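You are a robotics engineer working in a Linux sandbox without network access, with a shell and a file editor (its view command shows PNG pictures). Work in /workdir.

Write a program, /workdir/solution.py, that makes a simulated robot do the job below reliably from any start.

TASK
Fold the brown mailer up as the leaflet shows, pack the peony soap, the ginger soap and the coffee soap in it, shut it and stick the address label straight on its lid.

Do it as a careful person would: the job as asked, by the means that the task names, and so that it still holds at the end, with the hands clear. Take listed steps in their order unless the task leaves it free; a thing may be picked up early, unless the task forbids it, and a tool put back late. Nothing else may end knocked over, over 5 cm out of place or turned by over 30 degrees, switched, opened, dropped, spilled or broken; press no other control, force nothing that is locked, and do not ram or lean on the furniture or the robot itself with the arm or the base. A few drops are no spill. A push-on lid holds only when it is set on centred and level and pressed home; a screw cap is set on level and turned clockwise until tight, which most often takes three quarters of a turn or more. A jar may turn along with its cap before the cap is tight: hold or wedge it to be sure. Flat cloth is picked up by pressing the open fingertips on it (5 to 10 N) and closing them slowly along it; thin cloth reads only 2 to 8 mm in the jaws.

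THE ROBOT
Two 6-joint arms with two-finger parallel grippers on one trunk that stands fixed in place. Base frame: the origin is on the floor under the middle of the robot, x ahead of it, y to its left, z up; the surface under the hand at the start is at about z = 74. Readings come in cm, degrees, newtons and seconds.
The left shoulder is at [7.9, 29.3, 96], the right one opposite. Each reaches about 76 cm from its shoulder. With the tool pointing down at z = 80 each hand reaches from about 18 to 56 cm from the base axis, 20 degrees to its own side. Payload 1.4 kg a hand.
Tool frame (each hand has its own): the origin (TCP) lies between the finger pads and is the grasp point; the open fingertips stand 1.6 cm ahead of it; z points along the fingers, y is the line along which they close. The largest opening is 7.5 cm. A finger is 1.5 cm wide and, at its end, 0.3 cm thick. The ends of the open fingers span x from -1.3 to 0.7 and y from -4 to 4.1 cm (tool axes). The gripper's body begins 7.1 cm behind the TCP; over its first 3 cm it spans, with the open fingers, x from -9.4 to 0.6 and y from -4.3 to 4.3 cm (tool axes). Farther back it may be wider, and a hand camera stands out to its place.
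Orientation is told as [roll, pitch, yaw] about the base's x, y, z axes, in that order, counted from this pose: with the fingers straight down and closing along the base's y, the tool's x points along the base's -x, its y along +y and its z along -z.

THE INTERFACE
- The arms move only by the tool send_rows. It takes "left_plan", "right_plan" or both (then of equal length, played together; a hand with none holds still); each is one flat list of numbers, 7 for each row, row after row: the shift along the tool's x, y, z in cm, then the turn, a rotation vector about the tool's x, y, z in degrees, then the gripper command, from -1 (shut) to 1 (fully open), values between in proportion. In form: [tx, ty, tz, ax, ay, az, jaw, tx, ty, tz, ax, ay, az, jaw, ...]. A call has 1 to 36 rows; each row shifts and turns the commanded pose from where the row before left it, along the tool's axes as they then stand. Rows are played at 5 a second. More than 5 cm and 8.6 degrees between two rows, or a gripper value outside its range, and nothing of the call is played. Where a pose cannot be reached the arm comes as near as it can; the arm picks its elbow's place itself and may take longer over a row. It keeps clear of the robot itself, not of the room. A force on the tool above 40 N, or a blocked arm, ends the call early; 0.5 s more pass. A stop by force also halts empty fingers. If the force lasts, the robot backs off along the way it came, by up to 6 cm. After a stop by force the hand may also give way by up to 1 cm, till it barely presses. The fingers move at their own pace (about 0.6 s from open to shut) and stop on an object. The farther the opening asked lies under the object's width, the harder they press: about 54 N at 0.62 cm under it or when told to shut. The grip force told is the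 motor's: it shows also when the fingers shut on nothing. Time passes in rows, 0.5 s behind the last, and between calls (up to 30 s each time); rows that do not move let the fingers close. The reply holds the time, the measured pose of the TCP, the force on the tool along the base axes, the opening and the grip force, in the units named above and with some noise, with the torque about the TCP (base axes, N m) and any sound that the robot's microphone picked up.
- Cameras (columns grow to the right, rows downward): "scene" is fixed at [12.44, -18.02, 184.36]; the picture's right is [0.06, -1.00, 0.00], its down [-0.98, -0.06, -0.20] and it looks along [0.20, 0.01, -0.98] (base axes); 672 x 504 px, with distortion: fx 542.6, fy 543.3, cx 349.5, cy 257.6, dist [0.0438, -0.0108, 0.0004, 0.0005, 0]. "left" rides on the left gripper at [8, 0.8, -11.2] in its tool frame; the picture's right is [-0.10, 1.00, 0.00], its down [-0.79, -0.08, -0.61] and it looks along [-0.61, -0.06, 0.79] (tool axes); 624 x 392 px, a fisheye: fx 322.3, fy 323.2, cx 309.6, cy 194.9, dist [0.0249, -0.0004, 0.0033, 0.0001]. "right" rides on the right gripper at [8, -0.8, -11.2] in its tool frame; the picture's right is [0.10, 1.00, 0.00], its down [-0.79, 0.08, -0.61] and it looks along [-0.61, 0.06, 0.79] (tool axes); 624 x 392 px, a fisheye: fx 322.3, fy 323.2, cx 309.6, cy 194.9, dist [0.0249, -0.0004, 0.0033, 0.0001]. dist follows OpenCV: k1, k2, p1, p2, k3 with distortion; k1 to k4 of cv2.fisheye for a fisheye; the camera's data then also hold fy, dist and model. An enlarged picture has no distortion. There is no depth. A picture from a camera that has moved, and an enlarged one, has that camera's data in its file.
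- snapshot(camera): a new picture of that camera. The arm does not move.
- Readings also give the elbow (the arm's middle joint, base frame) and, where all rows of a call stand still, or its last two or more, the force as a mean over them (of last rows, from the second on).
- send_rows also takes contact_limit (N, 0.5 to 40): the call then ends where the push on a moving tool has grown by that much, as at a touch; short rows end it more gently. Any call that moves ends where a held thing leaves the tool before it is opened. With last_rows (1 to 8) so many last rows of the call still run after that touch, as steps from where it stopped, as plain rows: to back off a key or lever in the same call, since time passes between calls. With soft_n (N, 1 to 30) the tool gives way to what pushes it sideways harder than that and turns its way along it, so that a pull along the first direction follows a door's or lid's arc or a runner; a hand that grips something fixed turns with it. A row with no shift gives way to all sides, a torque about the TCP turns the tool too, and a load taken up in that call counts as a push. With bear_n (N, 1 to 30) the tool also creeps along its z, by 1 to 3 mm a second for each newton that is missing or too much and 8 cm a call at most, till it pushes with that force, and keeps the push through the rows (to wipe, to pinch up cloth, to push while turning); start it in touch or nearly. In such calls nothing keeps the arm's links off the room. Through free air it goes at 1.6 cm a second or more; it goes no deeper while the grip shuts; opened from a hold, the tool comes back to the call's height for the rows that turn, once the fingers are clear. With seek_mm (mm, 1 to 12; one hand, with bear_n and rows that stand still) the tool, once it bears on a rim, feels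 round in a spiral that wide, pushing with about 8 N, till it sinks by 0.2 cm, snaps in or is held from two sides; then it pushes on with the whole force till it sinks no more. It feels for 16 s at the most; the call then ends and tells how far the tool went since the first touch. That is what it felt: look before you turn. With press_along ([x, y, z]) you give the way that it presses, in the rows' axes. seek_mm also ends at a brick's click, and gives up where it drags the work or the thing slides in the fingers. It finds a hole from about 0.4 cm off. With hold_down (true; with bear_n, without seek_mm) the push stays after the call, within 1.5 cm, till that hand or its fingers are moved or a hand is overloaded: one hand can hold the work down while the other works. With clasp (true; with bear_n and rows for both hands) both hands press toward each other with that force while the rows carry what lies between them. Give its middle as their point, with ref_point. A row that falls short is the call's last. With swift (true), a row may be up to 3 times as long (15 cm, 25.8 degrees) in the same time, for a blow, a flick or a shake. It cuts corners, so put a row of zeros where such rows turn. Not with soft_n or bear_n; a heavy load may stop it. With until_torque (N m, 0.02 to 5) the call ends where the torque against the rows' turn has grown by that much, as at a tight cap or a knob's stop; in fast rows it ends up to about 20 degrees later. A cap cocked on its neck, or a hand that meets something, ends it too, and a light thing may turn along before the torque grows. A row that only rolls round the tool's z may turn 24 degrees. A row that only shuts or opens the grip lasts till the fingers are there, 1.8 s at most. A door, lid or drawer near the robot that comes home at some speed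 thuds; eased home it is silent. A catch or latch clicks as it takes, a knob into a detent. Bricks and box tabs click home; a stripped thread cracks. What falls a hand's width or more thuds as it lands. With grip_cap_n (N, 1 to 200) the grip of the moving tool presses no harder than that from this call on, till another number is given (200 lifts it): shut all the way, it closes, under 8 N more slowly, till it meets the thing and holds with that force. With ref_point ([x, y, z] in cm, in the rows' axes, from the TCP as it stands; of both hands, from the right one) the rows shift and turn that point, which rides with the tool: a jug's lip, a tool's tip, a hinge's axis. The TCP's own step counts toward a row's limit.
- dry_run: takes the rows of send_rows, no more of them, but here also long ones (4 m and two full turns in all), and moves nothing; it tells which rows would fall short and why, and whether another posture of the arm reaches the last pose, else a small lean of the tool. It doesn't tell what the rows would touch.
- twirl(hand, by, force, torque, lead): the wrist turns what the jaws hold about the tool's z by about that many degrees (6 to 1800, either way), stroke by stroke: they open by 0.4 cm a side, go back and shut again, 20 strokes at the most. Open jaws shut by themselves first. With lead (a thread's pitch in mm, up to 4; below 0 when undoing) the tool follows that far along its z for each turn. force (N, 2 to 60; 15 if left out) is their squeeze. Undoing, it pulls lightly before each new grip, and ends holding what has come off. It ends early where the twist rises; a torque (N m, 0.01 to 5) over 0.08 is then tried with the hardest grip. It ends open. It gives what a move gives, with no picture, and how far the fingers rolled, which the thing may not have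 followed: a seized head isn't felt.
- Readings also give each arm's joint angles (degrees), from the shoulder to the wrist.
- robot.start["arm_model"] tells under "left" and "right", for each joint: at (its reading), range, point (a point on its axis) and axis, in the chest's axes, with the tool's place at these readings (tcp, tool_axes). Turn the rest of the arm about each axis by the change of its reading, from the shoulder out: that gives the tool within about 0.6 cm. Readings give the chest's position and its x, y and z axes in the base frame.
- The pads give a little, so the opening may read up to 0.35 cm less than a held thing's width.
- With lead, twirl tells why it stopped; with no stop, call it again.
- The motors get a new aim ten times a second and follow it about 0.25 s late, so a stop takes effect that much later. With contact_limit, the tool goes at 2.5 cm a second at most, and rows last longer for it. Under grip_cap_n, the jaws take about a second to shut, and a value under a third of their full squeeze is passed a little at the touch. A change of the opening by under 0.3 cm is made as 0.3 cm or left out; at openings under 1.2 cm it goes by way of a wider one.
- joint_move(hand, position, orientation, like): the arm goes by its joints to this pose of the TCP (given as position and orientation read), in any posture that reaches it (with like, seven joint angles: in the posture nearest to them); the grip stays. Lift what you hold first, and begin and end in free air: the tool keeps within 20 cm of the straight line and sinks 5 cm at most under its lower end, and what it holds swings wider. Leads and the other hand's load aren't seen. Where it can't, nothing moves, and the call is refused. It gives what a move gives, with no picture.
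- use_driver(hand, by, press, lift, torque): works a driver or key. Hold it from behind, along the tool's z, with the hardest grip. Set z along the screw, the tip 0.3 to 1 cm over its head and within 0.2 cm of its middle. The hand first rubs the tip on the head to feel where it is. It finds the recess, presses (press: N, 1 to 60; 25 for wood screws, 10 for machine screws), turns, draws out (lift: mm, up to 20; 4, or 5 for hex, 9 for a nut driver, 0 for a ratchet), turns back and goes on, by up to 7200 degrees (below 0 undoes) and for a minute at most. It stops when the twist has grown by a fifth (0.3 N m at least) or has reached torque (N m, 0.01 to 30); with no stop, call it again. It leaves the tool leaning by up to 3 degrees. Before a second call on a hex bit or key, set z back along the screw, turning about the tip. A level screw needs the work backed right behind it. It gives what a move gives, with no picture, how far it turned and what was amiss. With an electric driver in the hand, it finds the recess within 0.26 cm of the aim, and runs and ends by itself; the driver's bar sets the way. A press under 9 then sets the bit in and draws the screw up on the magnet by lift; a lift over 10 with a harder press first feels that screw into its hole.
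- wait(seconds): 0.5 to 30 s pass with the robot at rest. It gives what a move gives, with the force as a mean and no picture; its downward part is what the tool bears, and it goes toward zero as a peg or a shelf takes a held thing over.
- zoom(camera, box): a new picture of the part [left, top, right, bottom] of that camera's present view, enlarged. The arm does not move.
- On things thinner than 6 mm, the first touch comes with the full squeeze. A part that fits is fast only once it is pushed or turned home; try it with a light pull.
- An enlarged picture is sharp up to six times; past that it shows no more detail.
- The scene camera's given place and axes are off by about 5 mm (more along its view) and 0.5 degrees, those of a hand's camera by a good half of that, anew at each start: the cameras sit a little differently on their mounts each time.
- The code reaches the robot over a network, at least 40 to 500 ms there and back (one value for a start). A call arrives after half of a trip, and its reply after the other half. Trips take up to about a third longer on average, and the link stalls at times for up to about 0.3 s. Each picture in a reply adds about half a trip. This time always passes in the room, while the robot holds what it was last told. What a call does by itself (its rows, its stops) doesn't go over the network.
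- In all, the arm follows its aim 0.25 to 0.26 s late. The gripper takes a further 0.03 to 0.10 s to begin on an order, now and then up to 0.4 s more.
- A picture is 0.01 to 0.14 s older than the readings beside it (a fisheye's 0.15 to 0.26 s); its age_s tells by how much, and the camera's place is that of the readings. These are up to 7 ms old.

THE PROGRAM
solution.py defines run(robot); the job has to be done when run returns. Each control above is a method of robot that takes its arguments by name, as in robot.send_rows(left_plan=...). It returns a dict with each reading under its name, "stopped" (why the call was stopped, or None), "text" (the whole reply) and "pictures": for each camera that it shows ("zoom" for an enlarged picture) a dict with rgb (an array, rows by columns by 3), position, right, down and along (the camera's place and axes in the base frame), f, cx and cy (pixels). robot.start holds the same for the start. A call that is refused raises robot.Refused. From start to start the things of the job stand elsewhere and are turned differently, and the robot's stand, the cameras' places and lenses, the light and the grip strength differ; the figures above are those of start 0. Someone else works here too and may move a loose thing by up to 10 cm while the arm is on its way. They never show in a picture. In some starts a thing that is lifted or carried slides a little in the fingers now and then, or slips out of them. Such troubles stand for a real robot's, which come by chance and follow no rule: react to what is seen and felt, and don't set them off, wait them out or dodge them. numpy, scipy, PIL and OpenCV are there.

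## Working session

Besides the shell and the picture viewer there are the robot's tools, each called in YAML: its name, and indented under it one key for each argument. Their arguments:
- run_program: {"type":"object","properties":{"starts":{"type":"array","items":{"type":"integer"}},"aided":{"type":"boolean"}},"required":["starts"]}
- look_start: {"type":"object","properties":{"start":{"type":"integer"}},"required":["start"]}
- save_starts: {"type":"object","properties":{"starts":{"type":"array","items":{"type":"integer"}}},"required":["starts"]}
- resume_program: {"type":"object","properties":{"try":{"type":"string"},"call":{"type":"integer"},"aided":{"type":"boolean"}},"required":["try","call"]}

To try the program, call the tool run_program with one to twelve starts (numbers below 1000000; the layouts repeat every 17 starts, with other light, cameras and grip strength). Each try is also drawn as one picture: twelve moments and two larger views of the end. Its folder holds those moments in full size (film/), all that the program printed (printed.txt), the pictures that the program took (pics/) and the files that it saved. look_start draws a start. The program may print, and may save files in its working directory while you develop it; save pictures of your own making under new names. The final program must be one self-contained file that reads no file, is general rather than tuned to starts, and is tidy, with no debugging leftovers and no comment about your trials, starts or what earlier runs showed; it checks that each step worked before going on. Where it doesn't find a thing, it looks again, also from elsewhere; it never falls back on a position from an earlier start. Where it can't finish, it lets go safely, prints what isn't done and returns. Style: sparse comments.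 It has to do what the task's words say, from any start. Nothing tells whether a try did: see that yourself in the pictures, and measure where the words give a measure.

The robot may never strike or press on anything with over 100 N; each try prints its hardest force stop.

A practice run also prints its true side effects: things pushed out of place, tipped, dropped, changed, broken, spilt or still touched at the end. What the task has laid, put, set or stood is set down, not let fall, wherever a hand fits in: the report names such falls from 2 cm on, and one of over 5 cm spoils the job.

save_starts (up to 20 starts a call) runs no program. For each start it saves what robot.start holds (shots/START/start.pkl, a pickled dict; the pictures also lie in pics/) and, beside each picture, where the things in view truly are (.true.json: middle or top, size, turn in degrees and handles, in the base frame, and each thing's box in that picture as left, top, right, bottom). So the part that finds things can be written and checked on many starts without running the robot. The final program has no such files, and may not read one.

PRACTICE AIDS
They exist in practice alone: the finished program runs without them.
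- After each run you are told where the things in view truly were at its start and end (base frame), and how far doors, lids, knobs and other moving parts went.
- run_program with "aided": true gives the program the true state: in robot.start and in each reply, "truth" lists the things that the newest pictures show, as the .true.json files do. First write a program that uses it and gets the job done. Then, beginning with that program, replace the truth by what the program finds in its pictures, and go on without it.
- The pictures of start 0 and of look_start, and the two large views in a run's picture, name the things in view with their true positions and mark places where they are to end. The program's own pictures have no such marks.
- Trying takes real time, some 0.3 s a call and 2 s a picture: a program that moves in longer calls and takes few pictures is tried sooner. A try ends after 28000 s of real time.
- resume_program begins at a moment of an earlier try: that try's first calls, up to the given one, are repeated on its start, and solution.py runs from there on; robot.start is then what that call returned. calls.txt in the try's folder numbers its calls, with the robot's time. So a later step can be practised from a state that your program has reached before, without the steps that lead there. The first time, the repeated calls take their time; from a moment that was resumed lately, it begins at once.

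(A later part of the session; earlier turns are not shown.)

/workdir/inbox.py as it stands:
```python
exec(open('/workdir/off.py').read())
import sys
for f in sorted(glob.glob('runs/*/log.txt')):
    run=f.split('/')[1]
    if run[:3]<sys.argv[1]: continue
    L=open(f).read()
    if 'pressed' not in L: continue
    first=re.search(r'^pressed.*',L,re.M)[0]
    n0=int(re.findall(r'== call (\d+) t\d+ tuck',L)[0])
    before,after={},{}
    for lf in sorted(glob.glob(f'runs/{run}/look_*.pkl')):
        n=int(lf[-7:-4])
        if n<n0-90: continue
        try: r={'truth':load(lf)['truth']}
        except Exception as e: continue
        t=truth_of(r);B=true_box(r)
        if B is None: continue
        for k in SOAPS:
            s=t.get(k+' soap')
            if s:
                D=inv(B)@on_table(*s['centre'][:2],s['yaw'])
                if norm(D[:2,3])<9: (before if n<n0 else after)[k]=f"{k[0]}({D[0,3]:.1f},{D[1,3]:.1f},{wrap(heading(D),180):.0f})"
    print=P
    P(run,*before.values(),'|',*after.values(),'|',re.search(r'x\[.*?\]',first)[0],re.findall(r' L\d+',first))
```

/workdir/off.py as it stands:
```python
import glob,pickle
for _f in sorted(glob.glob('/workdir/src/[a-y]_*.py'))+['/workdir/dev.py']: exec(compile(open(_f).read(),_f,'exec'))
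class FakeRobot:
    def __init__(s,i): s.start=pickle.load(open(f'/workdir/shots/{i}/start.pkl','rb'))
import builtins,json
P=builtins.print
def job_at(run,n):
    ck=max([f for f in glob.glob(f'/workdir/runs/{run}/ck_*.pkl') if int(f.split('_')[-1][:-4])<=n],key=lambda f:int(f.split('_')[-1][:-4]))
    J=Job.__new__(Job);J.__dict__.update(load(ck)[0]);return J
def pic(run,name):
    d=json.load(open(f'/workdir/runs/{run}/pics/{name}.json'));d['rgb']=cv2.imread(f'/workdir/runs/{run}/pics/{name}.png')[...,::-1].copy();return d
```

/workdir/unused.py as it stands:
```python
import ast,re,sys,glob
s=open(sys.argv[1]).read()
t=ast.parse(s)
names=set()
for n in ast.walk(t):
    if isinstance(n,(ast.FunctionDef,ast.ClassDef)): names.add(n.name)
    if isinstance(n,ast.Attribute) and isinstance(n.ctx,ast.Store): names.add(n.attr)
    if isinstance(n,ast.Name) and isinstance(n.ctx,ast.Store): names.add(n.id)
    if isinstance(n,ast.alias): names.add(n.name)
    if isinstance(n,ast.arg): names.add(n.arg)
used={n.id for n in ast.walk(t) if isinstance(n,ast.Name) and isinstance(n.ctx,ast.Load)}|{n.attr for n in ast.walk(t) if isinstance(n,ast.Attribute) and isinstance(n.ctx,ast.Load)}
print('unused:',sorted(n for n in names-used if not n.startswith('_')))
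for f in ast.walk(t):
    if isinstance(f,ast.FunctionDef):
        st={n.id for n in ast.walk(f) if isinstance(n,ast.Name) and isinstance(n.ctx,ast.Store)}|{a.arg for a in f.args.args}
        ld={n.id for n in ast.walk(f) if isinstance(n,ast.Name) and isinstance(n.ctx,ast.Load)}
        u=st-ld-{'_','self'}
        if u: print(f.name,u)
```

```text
truly, at the start (base frame, cm): brown mailer middle [51.0, 20.3, 74.1], turned 159.0 degrees; peony soap middle [29.4, 47.1, 75.0], turned 10.0 degrees; brown mailer inside top [50.9, 19.9, 74.3], turned 159.0 degrees; ginger soap middle [42.0, 44.5, 75.0], turned -93.0 degrees; coffee soap middle [52.7, 40.6, 75.0], turned 83.0 degrees; address label middle [38.8, -21.5, 81.6], turned -90.0 degrees; brown mailer right lid wing middle [32.9, 7.6, 74.1], turned to 0.0 degrees (shut 90.0, open 0.0); brown mailer right back ear middle [35.4, 16.6, 74.1], turned to 0.0 degrees (shut 90.0, open 0.0); brown mailer tuck flap middle [41.1, -5.0, 74.1], turned to -0.0 degrees (shut 90.0, open 0.0); brown mailer lid middle [44.3, 3.1, 74.1], turned to -0.0 degrees (shut 90.0, open 0.0); brown mailer right inner wall middle [30.8, 28.2, 74.1], turned to 0.0 degrees (shut 90.0, open 0.0); brown mailer right front ear middle [42.1, 33.6, 74.1], turned to -0.0 degrees (shut 90.0, open 0.0); brown mailer right wall top middle [34.3, 26.9, 74.1], turned to 0.0 degrees (shut 90.0, open 0.0); brown mailer back wall middle [47.6, 11.6, 74.1], turned to -0.0 degrees (shut 90.0, open 0.0); brown mailer right outer wall middle [37.7, 25.5, 74.1], turned to -0.0 degrees (shut 90.0, open 0.0); label feeder middle [44.1, -21.5, 77.7], turned -90.0 degrees
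truly, at the end (base frame, cm): brown mailer middle [36.7, 5.6, 74.1], turned -88.0 degrees; address label middle [36.7, 4.7, 80.9], turned -86.0 degrees; mould pipe middle [34.0, -45.0, 79.5], turned 0.0 degrees; foot bung middle [34.0, -35.5, 75.7], turned -90.0 degrees; mould pipe middle [43.5, -45.0, 79.5], turned 0.0 degrees; foot bung middle [43.5, -35.5, 75.7], turned -90.0 degrees; brown mailer left wall top middle [36.4, 16.1, 81.0], turned to 84.5 degrees (shut 90.0, open 0.0); label feeder middle [44.1, -21.5, 77.7], turned -90.0 degrees; brown mailer left outer wall middle [36.4, 16.4, 77.6], turned to 89.6 degrees (shut 90.0, open 0.0); brown mailer left inner wall middle [36.4, 15.7, 77.7], turned to 94.9 degrees (shut 90.0, open 0.0); mould pipe middle [53.0, -45.0, 79.5], turned 0.0 degrees; foot bung middle [53.0, -35.5, 75.7], turned -90.0 degrees; brown mailer lid middle [36.7, 5.6, 80.7], turned to 91.5 degrees (shut 90.0, open 0.0); brown mailer right wall top middle [37.0, -5.0, 81.0], turned to 89.1 degrees (shut 90.0, open 0.0); pull knob middle [31.5, -60.0, 75.1], turned 0.0 degrees; brown mailer front wall middle [30.7, 5.4, 77.5], turned to 89.4 degrees (shut 90.0, open 0.0)
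truly, parts that move: brown mailer right lid wing turns from 90 (shut) to 0 (open) degrees: 0 at the start, -4.3 to 172 on the way, 103.1 at the end; brown mailer right back ear turns from 90 (shut) to 0 (open) degrees: 0 at the start, -0.1 to 172 on the way, 89.5 at the end; brown mailer tuck flap turns from 90 (shut) to 0 (open) degrees: -0 at the start, -0.2 to 114.7 on the way, 88.1 at the end; brown mailer lid turns from 90 (shut) to 0 (open) degrees: -0 at the start, -2.1 to 91.5 on the way, 91.5 at the end; brown mailer right inner wall turns from 90 (shut) to 0 (open) degrees: 0 at the start, 0 to 126.8 on the way, 90.3 at the end; brown mailer right front ear turns from 90 (shut) to 0 (open) degrees: -0 at the start, -78.8 to 172 on the way, 89.5 at the end; brown mailer right wall top turns from 90 (shut) to 0 (open) degrees: 0 at the start, -0.7 to 91.6 on the way, 89.1 at the end; brown mailer back wall turns from 90 (shut) to 0 (open) degrees: -0 at the start, -0 to 91.1 on the way, 90.8 at the end
ALL DONE

start 39: the program ran to its end; ended at 956 s after 419 calls; force stops 0; side effects: none; picture: runs/097_start39/film.png
truly, at the start (base frame, cm): brown mailer middle [31.9, 12.1, 74.1], turned -100.0 degrees; peony soap middle [26.1, 45.3, 75.0], turned 140.0 degrees; brown mailer inside top [32.3, 12.1, 74.3], turned -100.0 degrees; ginger soap middle [38.4, 46.3, 75.0], turned -93.0 degrees; coffee soap middle [53.7, 38.0, 75.0], turned -147.0 degrees; address label middle [30.2, -21.9, 81.6], turned -96.0 degrees; brown mailer right outer wall middle [29.4, -1.9, 74.1], turned to -0.0 degrees (shut 90.0, open 0.0); brown mailer right front ear middle [20.6, 0.8, 74.1], turned to -0.0 degrees (shut 90.0, open 0.0); brown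 mailer front wall middle [22.8, 13.8, 74.1], turned to 0.0 degrees (shut 90.0, open 0.0); brown mailer right wall top middle [28.7, -5.6, 74.1], turned to 0.0 degrees (shut 90.0, open 0.0); brown mailer left inner wall middle [35.7, 33.4, 74.1], turned to 0.0 degrees (shut 90.0, open 0.0); brown mailer left wall top middle [35.1, 29.8, 74.1], turned to 0.0 degrees (shut 90.0, open 0.0); brown mailer left front ear middle [25.2, 26.7, 74.1], turned to -0.0 degrees (shut 90.0, open 0.0); brown mailer right back ear middle [38.6, -2.4, 74.1], turned to 0.0 degrees (shut 90.0, open 0.0); brown mailer right inner wall middle [28.1, -9.2, 74.1], turned to 0.0 degrees (shut 90.0, open 0.0); brown mailer back wall middle [41.1, 10.5, 74.1], turned to -0.0 degrees (shut 90.0, open 0.0)
truly, at the end (base frame, cm): brown mailer middle [36.1, 3.4, 74.1], turned -87.0 degrees; address label middle [37.6, 1.5, 81.0], turned -88.0 degrees; mould pipe middle [29.0, -45.0, 79.5], turned 0.0 degrees; mould pipe middle [38.5, -45.0, 79.5], turned 0.0 degrees; foot bung middle [29.0, -35.5, 75.7], turned -90.0 degrees; foot bung middle [38.5, -35.5, 75.7], turned -90.0 degrees; label feeder middle [35.5, -22.6, 77.7], turned -94.0 degrees; mould pipe middle [48.0, -45.0, 79.5], turned 0.0 degrees; foot bung middle [48.0, -35.5, 75.7], turned -90.0 degrees; brown mailer left wall top middle [35.7, 13.9, 81.0], turned to 87.8 degrees (shut 90.0, open 0.0); brown mailer left outer wall middle [35.7, 14.3, 77.6], turned to 89.6 degrees (shut 90.0, open 0.0); brown mailer left inner wall middle [35.7, 13.6, 77.6], turned to 91.6 degrees (shut 90.0, open 0.0); brown mailer right wall top middle [36.6, -7.1, 81.0], turned to 88.0 degrees (shut 90.0, open 0.0); brown mailer right outer wall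 middle [36.6, -7.4, 77.6], turned to 89.6 degrees (shut 90.0, open 0.0); brown mailer right front ear middle [33.3, -7.2, 77.4], turned to 89.5 degrees (shut 90.0, open 0.0); brown mailer right inner wall middle [36.6, -6.7, 77.6], turned to 91.4 degrees (shut 90.0, open 0.0)
truly, parts that move: brown mailer right outer wall turns from 90 (shut) to 0 (open) degrees: -0 at the start, -0.1 to 90.5 on the way, 89.6 at the end; brown mailer right front ear turns from 90 (shut) to 0 (open) degrees: -0 at the start, -72.6 to 172 on the way, 89.5 at the end; brown mailer front wall turns from 90 (shut) to 0 (open) degrees: 0 at the start, 0 to 158.6 on the way, 89.5 at the end; brown mailer right wall top turns from 90 (shut) to 0 (open) degrees: 0 at the start, -0.5 to 90.3 on the way, 88 at the end; brown mailer left inner wall turns from 90 (shut) to 0 (open) degrees: 0 at the start, 0 to 122.6 on the way, 91.6 at the end; brown mailer left wall top turns from 90 (shut) to 0 (open) degrees: 0 at the start, -0.7 to 90.9 on the way, 87.8 at the end; brown mailer left front ear turns from 90 (shut) to 0 (open) degrees: -0 at the start, -72.6 to 172 on the way, 89.5 at the end; brown mailer right back ear turns from 90 (shut) to 0 (open) degrees: 0 at the start, 0 to 172 on the way, 89.5 at the end
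ALL DONE

start 44: the program ran to its end; ended at 874 s after 412 calls; force stops 0; side effects: none; picture: runs/097_start44/film.png
truly, at the start (base frame, cm): brown mailer middle [37.3, -3.3, 74.1], turned -107.0 degrees; peony soap middle [35.1, 31.4, 75.0], turned -165.0 degrees; brown mailer inside top [37.7, -3.4, 74.3], turned -107.0 degrees; ginger soap middle [59.8, 26.1, 75.0], turned -124.0 degrees; coffee soap middle [49.0, 29.2, 75.0], turned -1.0 degrees; address label middle [38.6, -40.0, 81.6], turned -86.0 degrees; foot bung middle [34.0, -50.5, 75.7], turned -90.0 degrees; mould pipe middle [34.0, -60.0, 79.5], turned 0.0 degrees; foot bung middle [43.5, -50.5, 75.7], turned -90.0 degrees; mould pipe middle [43.5, -60.0, 79.5], turned 0.0 degrees; label feeder middle [43.9, -39.6, 77.7], turned -86.0 degrees; foot bung middle [53.0, -50.5, 75.7], turned -90.0 degrees; mould pipe middle [53.0, -60.0, 79.5], turned 0.0 degrees; brown mailer right inner wall middle [31.0, -24.0, 74.1], turned to 0.0 degrees (shut 90.0, open 0.0); pull knob middle [31.5, -75.0, 75.1], turned 0.0 degrees; brown mailer right wall top middle [32.1, -20.5, 74.1], turned to 0.0 degrees (shut 90.0, open 0.0)
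truly, at the end (base frame, cm): address label middle [37.8, -1.5, 80.9], turned -93.0 degrees; label feeder middle [43.9, -39.6, 77.7], turned -86.0 degrees; foot bung middle [34.0, -50.5, 75.7], turned -90.0 degrees; foot bung middle [43.5, -50.5, 75.7], turned -90.0 degrees; brown mailer right wall top middle [37.1, -10.8, 81.0], turned to 88.5 degrees (shut 90.0, open 0.0); brown mailer left wall top middle [38.6, 10.2, 81.0], turned to 87.7 degrees (shut 90.0, open 0.0); brown mailer right outer wall middle [37.1, -11.1, 77.6], turned to 89.6 degrees (shut 90.0, open 0.0); brown mailer left outer wall middle [38.6, 10.5, 77.6], turned to 89.6 degrees (shut 90.0, open 0.0); mould pipe middle [34.0, -60.0, 79.5], turned 0.0 degrees; brown mailer right inner wall middle [37.1, -10.4, 77.6], turned to 90.8 degrees (shut 90.0, open 0.0); brown mailer left inner wall middle [38.6, 9.8, 77.6], turned to 91.7 degrees (shut 90.0, open 0.0); brown mailer right lid wing middle [37.3, -9.4, 78.2], turned to 103.1 degrees (shut 90.0, open 0.0); mould pipe middle [43.5, -60.0, 79.5], turned 0.0 degrees; foot bung middle [53.0, -50.5, 75.7], turned -90.0 degrees; mould pipe middle [53.0, -60.0, 79.5], turned 0.0 degrees; leaflet middle [68.1, -41.7, 87.3], turned -90.0 degrees
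truly, parts that move: brown mailer right inner wall turns from 90 (shut) to 0 (open) degrees: 0 at the start, 0 to 126.8 on the way, 90.8 at the end; brown mailer right wall top turns from 90 (shut) to 0 (open) degrees: 0 at the start, -0.8 to 90.9 on the way, 88.5 at the end; brown mailer right outer wall turns from 90 (shut) to 0 (open) degrees: -0 at the start, -0.1 to 90.4 on the way, 89.6 at the end; brown mailer left front ear turns from 90 (shut) to 0 (open) degrees: -0 at the start, -78.8 to 172 on the way, 89.5 at the end; brown mailer right front ear turns from 90 (shut) to 0 (open) degrees: -0 at the start, -78.8 to 172 on the way, 89.5 at the end; brown mailer right back ear turns from 90 (shut) to 0 (open) degrees: 0 at the start, 0 to 172 on the way, 89.5 at the end; brown mailer left wall top turns from 90 (shut) to 0 (open) degrees: 0 at the start, -0.6 to 90.7 on the way, 87.7 at the end; brown mailer left inner wall turns from 90 (shut) to 0 (open) degrees: 0 at the start, -0.1 to 125.7 on the way, 91.7 at the end
ALL DONE
```

```bash
cd /workdir; for d in runs/097_*; do echo "== $d: NOTDONE $(grep -c 'NOT DONE' $d/log.txt) $(grep -B30 'NOT DONE' $d/log.txt | grep '^\*' | tail -3 | cut -c7-26 | tr '\n' ';') | $(grep '!!' $d/log.txt | grep -v 'left the tool' | cut -c1-150 | tr '\n' ';')"; done; python3 inbox.py 097; grep -h "^stuck\|^in fingers" runs/097_*/log.txt | cut -c1-60 | paste - -; grep -h "^beside\|^nudged" runs/097_start{19,24,29,39}/log.txt | cut -c1-120
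```

```text
== runs/097_start18: NOTDONE 0  |   !! 378 |stopped in row 10 (right hand): the arm was blocked; the commanded pose is now the measured one;
== runs/097_start19: NOTDONE 1 front flap would not; |   !! 207 |stopped in row 8 (right hand): the arm was blocked (hand on something outside); the commanded pose is now the measured one;  !! 303 |stopped in row 12 (right hand): the arm was blocked; the commanded pose is now the measured one;  !! 310 |left hand out of reach, approached as far as the arm can: row 9 (row 9: the arm would meet the robot's body; short by 1.4 cm and 3.0 degrees;  !! 312 |left hand out of reach, approached as far as the arm can: row 3 (row 3: the arm would meet the robot's body; short by 1.3 cm and 2.0 degrees;  !! 444 |left hand out of reach, approached as far as the arm can: row 8 (row 8: the arm would meet the robot's body; short by 2.5 cm and 5.0 degrees;
== runs/097_start24: NOTDONE 2 left front ear would;right front ear woul;left back ear would ; |   !! 177 |left hand out of reach, approached as far as the arm can: row 18 (row 18: the arm would meet the other arm; short by 0.4 cm and 0.0 degrees);  !! 179 |left hand out of reach, approached as far as the arm can: row 1 (row 1: the arm would meet the other arm; short by 1.4 cm and 1.0 degrees);  !! 181 |left hand out of reach, approached as far as the arm can: row 1 (row 1: the arm would meet the other arm; short by 1.3 cm and 1.0 degrees);
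== runs/097_start25: NOTDONE 0  | 
== runs/097_start26: NOTDONE 0  |   !! 390 |left hand out of reach, approached as far as the arm can: row 8 (row 8: the arm would meet the robot's body; short by 1.3 cm and 3.0 degrees;
== runs/097_start29: NOTDONE 1 ginger soap is not p;coffee soap is not p; |   !! 430 |left hand out of reach, approached as far as the arm can: row 7 (row 7: the arm would meet the robot's body; short by 1.3 cm and 3.0 degrees;  !! 444 |stopped in row 4 (left hand): the force on the tool passed its limit at 40 N (the readings are from after the stop); the commanded pose is n;
== runs/097_start30: NOTDONE 1 peony soap is not pa;ginger soap is not p; |   !! 175 |left hand out of reach, approached as far as the arm can: row 18 (row 18: the arm would meet the other arm; short by 0.8 cm and 1.0 degrees);  !! 177 |left hand out of reach, approached as far as the arm can: row 2 (row 2: the arm would meet the other arm; short by 3.5 cm and 3.0 degrees);  !! 179 |left hand out of reach, approached as far as the arm can: row 1 (row 1: the arm would meet the other arm; short by 3.3 cm and 3.0 degrees);  !! 181 |left hand out of reach, approached as far as the arm can: row 1 (row 1: the arm would meet the other arm; short by 1.3 cm and 1.0 degrees) |;  !! 408 |left hand out of reach, approached as far as the arm can: row 8 (row 8: the arm would meet the robot's body; short by 0.4 cm and 1.0 degrees;
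== runs/097_start33: NOTDONE 1 peony soap is not pa; | 
== runs/097_start34: NOTDONE 1 right side did not l;peony soap is not pa; | 
== runs/097_start36: NOTDONE 1 ginger soap is not p;coffee soap is not p; |   !! 282 |stopped in row 12 (right hand): the arm was blocked; the commanded pose is now the measured one;  !! 289 |left hand out of reach, approached as far as the arm can: row 9 (row 9: the arm would meet the robot's body; short by 1.8 cm and 3.0 degrees;  !! 291 |left hand out of reach, approached as far as the arm can: row 3 (row 3: the arm would meet the robot's body; short by 1.3 cm and 2.0 degrees;  !! 455 |left hand out of reach, approached as far as the arm can: row 8 (row 8: the arm would meet the robot's body; short by 2.4 cm and 5.0 degrees;
== runs/097_start39: NOTDONE 1 right inner flap wou;front would not stan;left front ear would; |   !! 101 |stopped in row 5 (right hand): the arm was blocked (hand on something outside); the commanded pose is now the measured one;  !! 252 |heard: click, click |stopped in row 10 (right hand): the arm was blocked; the commanded pose is now the measured one;  !! 256 |stopped in row 12 (right hand): the arm was blocked; the commanded pose is now the measured one;  !! 387 |left hand out of reach, approached as far as the arm can: row 8 (row 8: the arm would meet the robot's body; short by 2.9 cm and 6.0 degrees;
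== runs/097_start44: NOTDONE 1 front flap would not; | 
097_start18 p(0.9,4.9,0) g(1.0,0.0,-1) c(0.7,-5.1,-7) | p(1.0,5.0,-1) g(1.1,0.1,-1) c(0.7,-5.1,-7) | x[ 4. -5. -27.] [' L92']
097_start19 p(1.3,5.3,-3) g(1.5,0.7,-3) c(1.1,-4.7,-2) | p(1.6,5.3,-4) g(1.7,0.5,-3) c(1.2,-4.9,-2) | x[ 1. -1. -4.] [' L92']
097_start24 p(0.7,4.9,0) g(1.6,0.2,-2) c(0.3,-4.8,-5) | p(0.7,5.0,0) g(1.6,0.3,-2) c(0.1,-4.8,-5) | x[ 3. -5. -27.] [' L92']
097_start25 p(0.8,4.9,1) g(1.4,0.1,-2) c(0.7,-4.9,-4) | p(1.0,5.0,0) g(1.5,0.1,-2) c(0.8,-4.9,-4) | x[ 2. -3. -24.] [' L92']
097_start26 p(0.8,4.9,2) g(1.6,-0.0,-2) c(0.8,-4.9,-4) | p(1.0,5.0,2) g(1.7,0.1,-3) c(0.9,-4.9,-4) | x[ 2. -2. -5.] [' L92']
097_start29 p(0.8,5.1,-1) g(0.9,0.6,-1) c(1.0,-4.9,-3) | p(0.9,5.2,-1) g(1.0,0.5,-2) c(0.9,-5.0,-3) | x[-1. -1. -1.] [' L91']
097_start30 p(1.3,5.0,-1) g(0.8,0.2,-4) c(0.5,-4.8,-3) | p(1.4,5.3,-1) g(1.1,0.4,-4) c(0.8,-4.9,-3) | x[ 2. -2. -5.] [' L92']
097_start33 p(0.8,5.0,-1) g(0.9,0.2,-2) c(0.6,-4.8,-6) | p(0.9,5.1,-1) g(1.0,0.3,-3) c(0.7,-4.8,-6) | x[ 3. -5. -27.] [' L92']
097_start34 p(1.7,4.8,-1) g(1.5,0.1,-2) c(0.8,-4.9,-5) | p(1.5,5.1,-1) g(1.4,0.2,-2) c(0.6,-5.0,-6) | x[ 1. -3. -23.] [' L92']
097_start36 p(0.6,4.9,-2) g(1.1,0.2,-2) c(0.7,-4.8,-5) | p(0.8,4.9,-3) g(1.2,0.2,-3) c(0.6,-4.9,-6) | x[ 1. -1. -4.] [' L92']
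097_start39 p(0.7,4.9,-1) g(0.8,0.1,-3) c(0.4,-5.0,-4) | p(1.0,5.0,-1) g(1.0,0.1,-3) c(0.7,-5.1,-4) | x[ 2. -3. -6.] [' L92']
097_start44 p(0.7,4.8,-3) g(1.4,0.2,-3) c(0.8,-4.8,-2) | p(0.9,4.9,-3) g(1.5,0.1,-3) c(0.9,-4.9,-2) | x[ 2. -4. -26.] [' L92']
in fingers 1.9 0.80 {'name': 'address label', 'centre': [38.	stuck [ 0.23 -1.19 -1.83] 1.00 M[0.3 0.2] -1  
in fingers 1.3 0.78 {'name': 'address label', 'centre': [36.	stuck [ 0.59 -1.22 -0.29] 1.00 M[ 0.3 -0. ] 1  
in fingers 1.5 0.84 {'name': 'address label', 'centre': [38.	stuck [ 0.64 -1.61 -1.42] 1.00 M[0.4 0.2] 0  
in fingers 2.1 0.83 {'name': 'address label', 'centre': [39.	stuck [ 0.41 -0.81 -1.24] 1.00 M[ 0.9 -0.1] 0  
in fingers 2.5 0.84 {'name': 'address label', 'centre': [36.	stuck [ 0.29 -0.66 -1.23] 1.00 M[0.5 0.2] 0  
in fingers 6.6 0.61 {'name': 'address label', 'centre': [36.	stuck [ 1.23 -1.86 -1.06] 1.00 M[ 1.4 -0. ] -0  
in fingers 1.9 0.83 {'name': 'address label', 'centre': [40.	stuck [ 0.13 -1.05 -1.23] 1.00 M[ 0.5 -0.1] 0  
in fingers 2.1 0.83 {'name': 'address label', 'centre': [38.	stuck [ 0.32 -1.21 -0.88] 1.00 M[0.5 0.1] 0  
in fingers 2.4 0.70 {'name': 'address label', 'centre': [41.	stuck [ 0.43 -0.69 0.68] 1.00 M[ 1. -0.6] 1  
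in fingers 2.5 0.78 {'name': 'address label', 'centre': [37.	stuck [ 0.27 -0.78 2.87] 1.00 M[ 0.5 -0. ] 1  
in fingers 5.3 0.77 {'name': 'address label', 'centre': [37.	stuck [ 1.49 -1.87 -0.69] 1.00 M[0.7 0.1] 1  
in fingers 0.8 0.78 {'name': 'address label', 'centre': [37.	stuck [ 0.2 -1.16 1.62] 1.00 M[0.5 0.1] 1  
beside l[ 0.6 -9.1 1.4] e[-0.2 0.1 0.1][ 0. 0. -0.] x[ 1. -1. -2.] w0.0 g43 M[ 0.2 -0.2] 1 tilt2 z74.4  
nudged l[ 0.6 -8.1 1.4] e[-0.2 -0.4 0.1][-1. 0. -1.] x[0. 1. 2.] w0.0 g43 M[ 0.6 -0.4] 3  
beside l[0.4 9.3 1.2] e[-0.4 0.1 -0.1][ 0. 1. -0.] x[ 1. 1. -3.] w0.0 g43 M[ 0.7 -0.4] 2  
nudged l[0.6 8.1 1.4] e[-0.2 0.4 0.1][ 1. 0. -0.] x[-0. -1. 1.] w0.0 g43 M[ 0.8 -0.4] 2  
beside l[ 0.8 -9.3 1.4] e[ 0. -0.1 0.1][-0. -0. -0.] x[ 1. -1. -2.] w0.0 g40 M[ 0.2 -0.2] 0  
nudged l[ 0.9 -8.2 1.4] e[ 0.1 -0.4 0.1][-1. -0. -0.] x[-0. 1. 2.] w0.0 g40 M[ 0.2 -0.2] 0  
beside l[0.9 9.4 1.1] e[ 0.1 0.2 -0.2][-0. 0. 0.] x[ 0. 0. -0.] w0.0 g40 M[ 0.2 -0.2] 0  
nudged l[1. 7.8 1.5] e[0.2 0.1 0.2][-0. -0. 0.] x[-1. -0. 1.] w0.0 g39 M[ 0.2 -0.2] 0  
beside l[ 0.4 -9.3 1.3] e[-0.4 -0.1 -0. ][ 0. 0. -0.] x[ 1. -1. -2.] w0.0 g40 M[ 1. -0.3] 1 L-2 
nudged l[ 0.5 -8.2 1.4] e[-0.3 -0.5 0.1][-1. 0. -1.] x[-0. 1. 2.] w0.0 g39 M[ 1.1 -0.3] 2  
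beside l[0.5 9. 1.4] e[-0.3 -0.2 0.1][-0. 0. -0.] x[ 1. 1. -3.] w0.0 g39 M[ 1.1 -0.3] 2  
nudged l[0.7 8. 1.5] e[-0.1 0.2 0.2][ 1. 0. -0.] x[ 0. -0. -0.] w0.0 g39 M[ 1.3 -0.3] 1  
beside l[ 0.4 -9.1 1.2] e[-0.4 0.1 -0.1][ 0. 0. -0.] x[ 0. -0. 0.] w0.0 g41 M[ 0.7 -0.1] 1 L-2 
nudged l[ 0.6 -8.1 1.4] e[-0.2 -0.4 0.1][-0. 0. -0.] x[-1. 2. 3.] w0.0 g41 M[ 0.9 -0.1] 2  
beside l[0.6 9.1 1.4] e[-0.2 -0.1 0.1][ 0. 1. -0.] x[ 1. 1. -3.] w0.0 g40 M[ 1. -0.] 1  
nudged l[0.7 7.9 1.4] e[-0.1 0.2 0.1][-0. 0. 0.] x[-0. -1. 2.] w0.0 g40 M[ 1.1 -0. ] 1  
```

View /workdir/runs/097_start19/film.png

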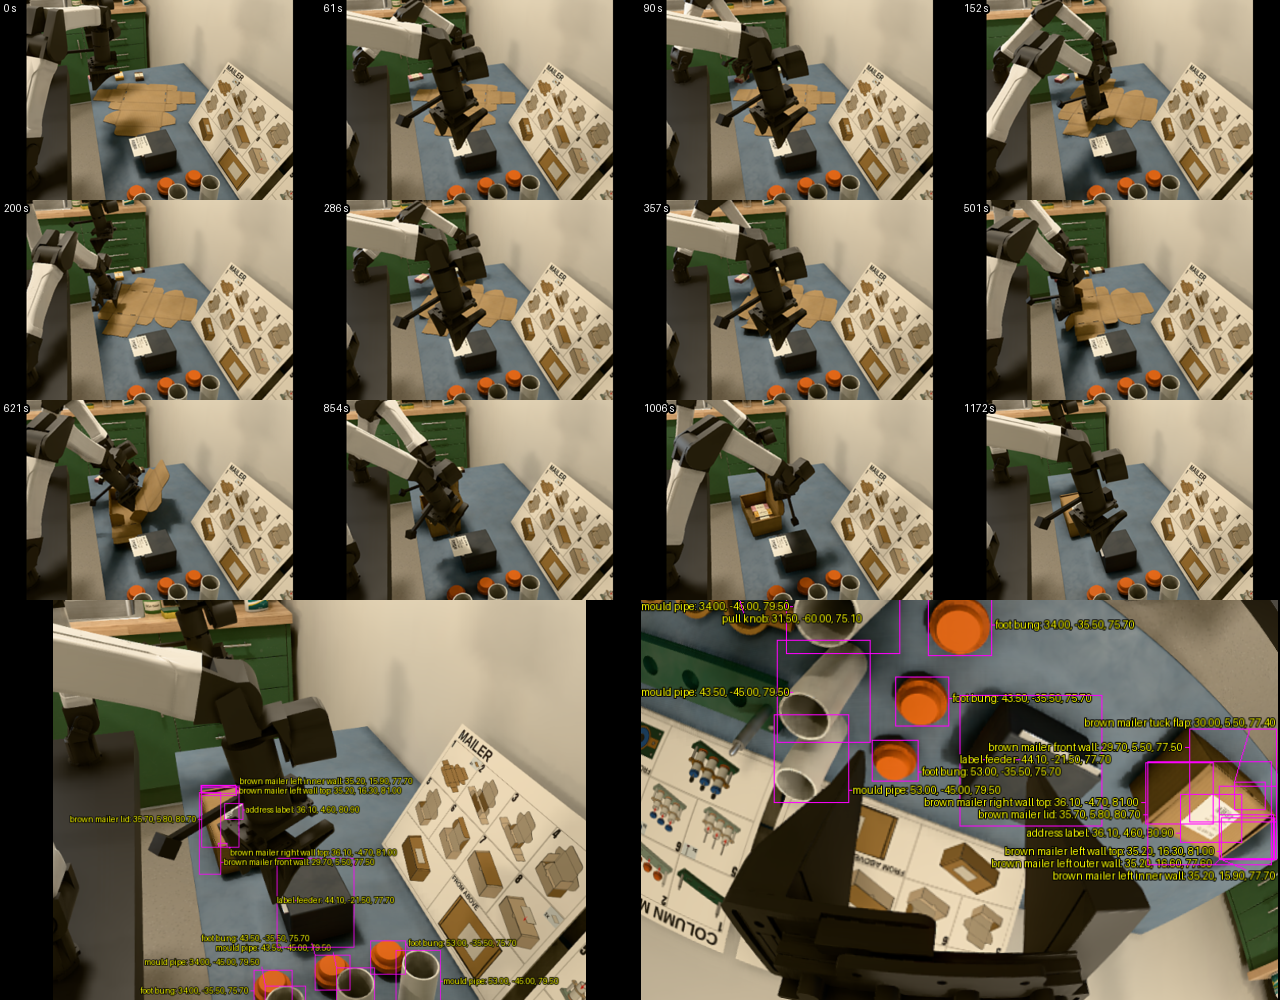

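```bash
cd /workdir; python3 final.py; python3 unused.py final_solution.py; wc final_solution.py; awk 'length>130{print FILENAME": "FNR": "length}' final_solution.py; cat final.py
```

```text
2739 lines; longest 168
unused: ['numpy', 'run']
keys {'way'}
attempt {'way'}
keys {'way'}
attempt {'way'}
keys {'way'}
attempt {'way'}
keys {'way'}
attempt {'way'}
way {'spot'}
  2739  16282 128019 final_solution.py
final_solution.py: 1039: 132
final_solution.py: 1154: 131
final_solution.py: 1343: 137
final_solution.py: 1501: 132
final_solution.py: 1628: 135
final_solution.py: 1637: 131
final_solution.py: 1725: 136
final_solution.py: 1854: 132
final_solution.py: 1952: 132
final_solution.py: 1990: 135
final_solution.py: 2027: 132
final_solution.py: 2092: 136
final_solution.py: 2151: 136
final_solution.py: 2187: 133
final_solution.py: 2373: 139
final_solution.py: 2460: 168
final_solution.py: 2464: 133
final_solution.py: 2492: 133
final_solution.py: 2643: 136
final_solution.py: 2724: 134
import glob,re
s=''.join(open(f).read() for f in sorted(glob.glob('/workdir/src/[a-y]_*.py')))
s=''.join(l for l in s.splitlines(True) if not re.match(r'\s*(S|ckpt|tab)\(',l))
compile(s,'solution.py','exec')
open('/workdir/final_solution.py','w').write(s)
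print(len(s.splitlines()),'lines; longest',max(map(len,s.splitlines())))
```

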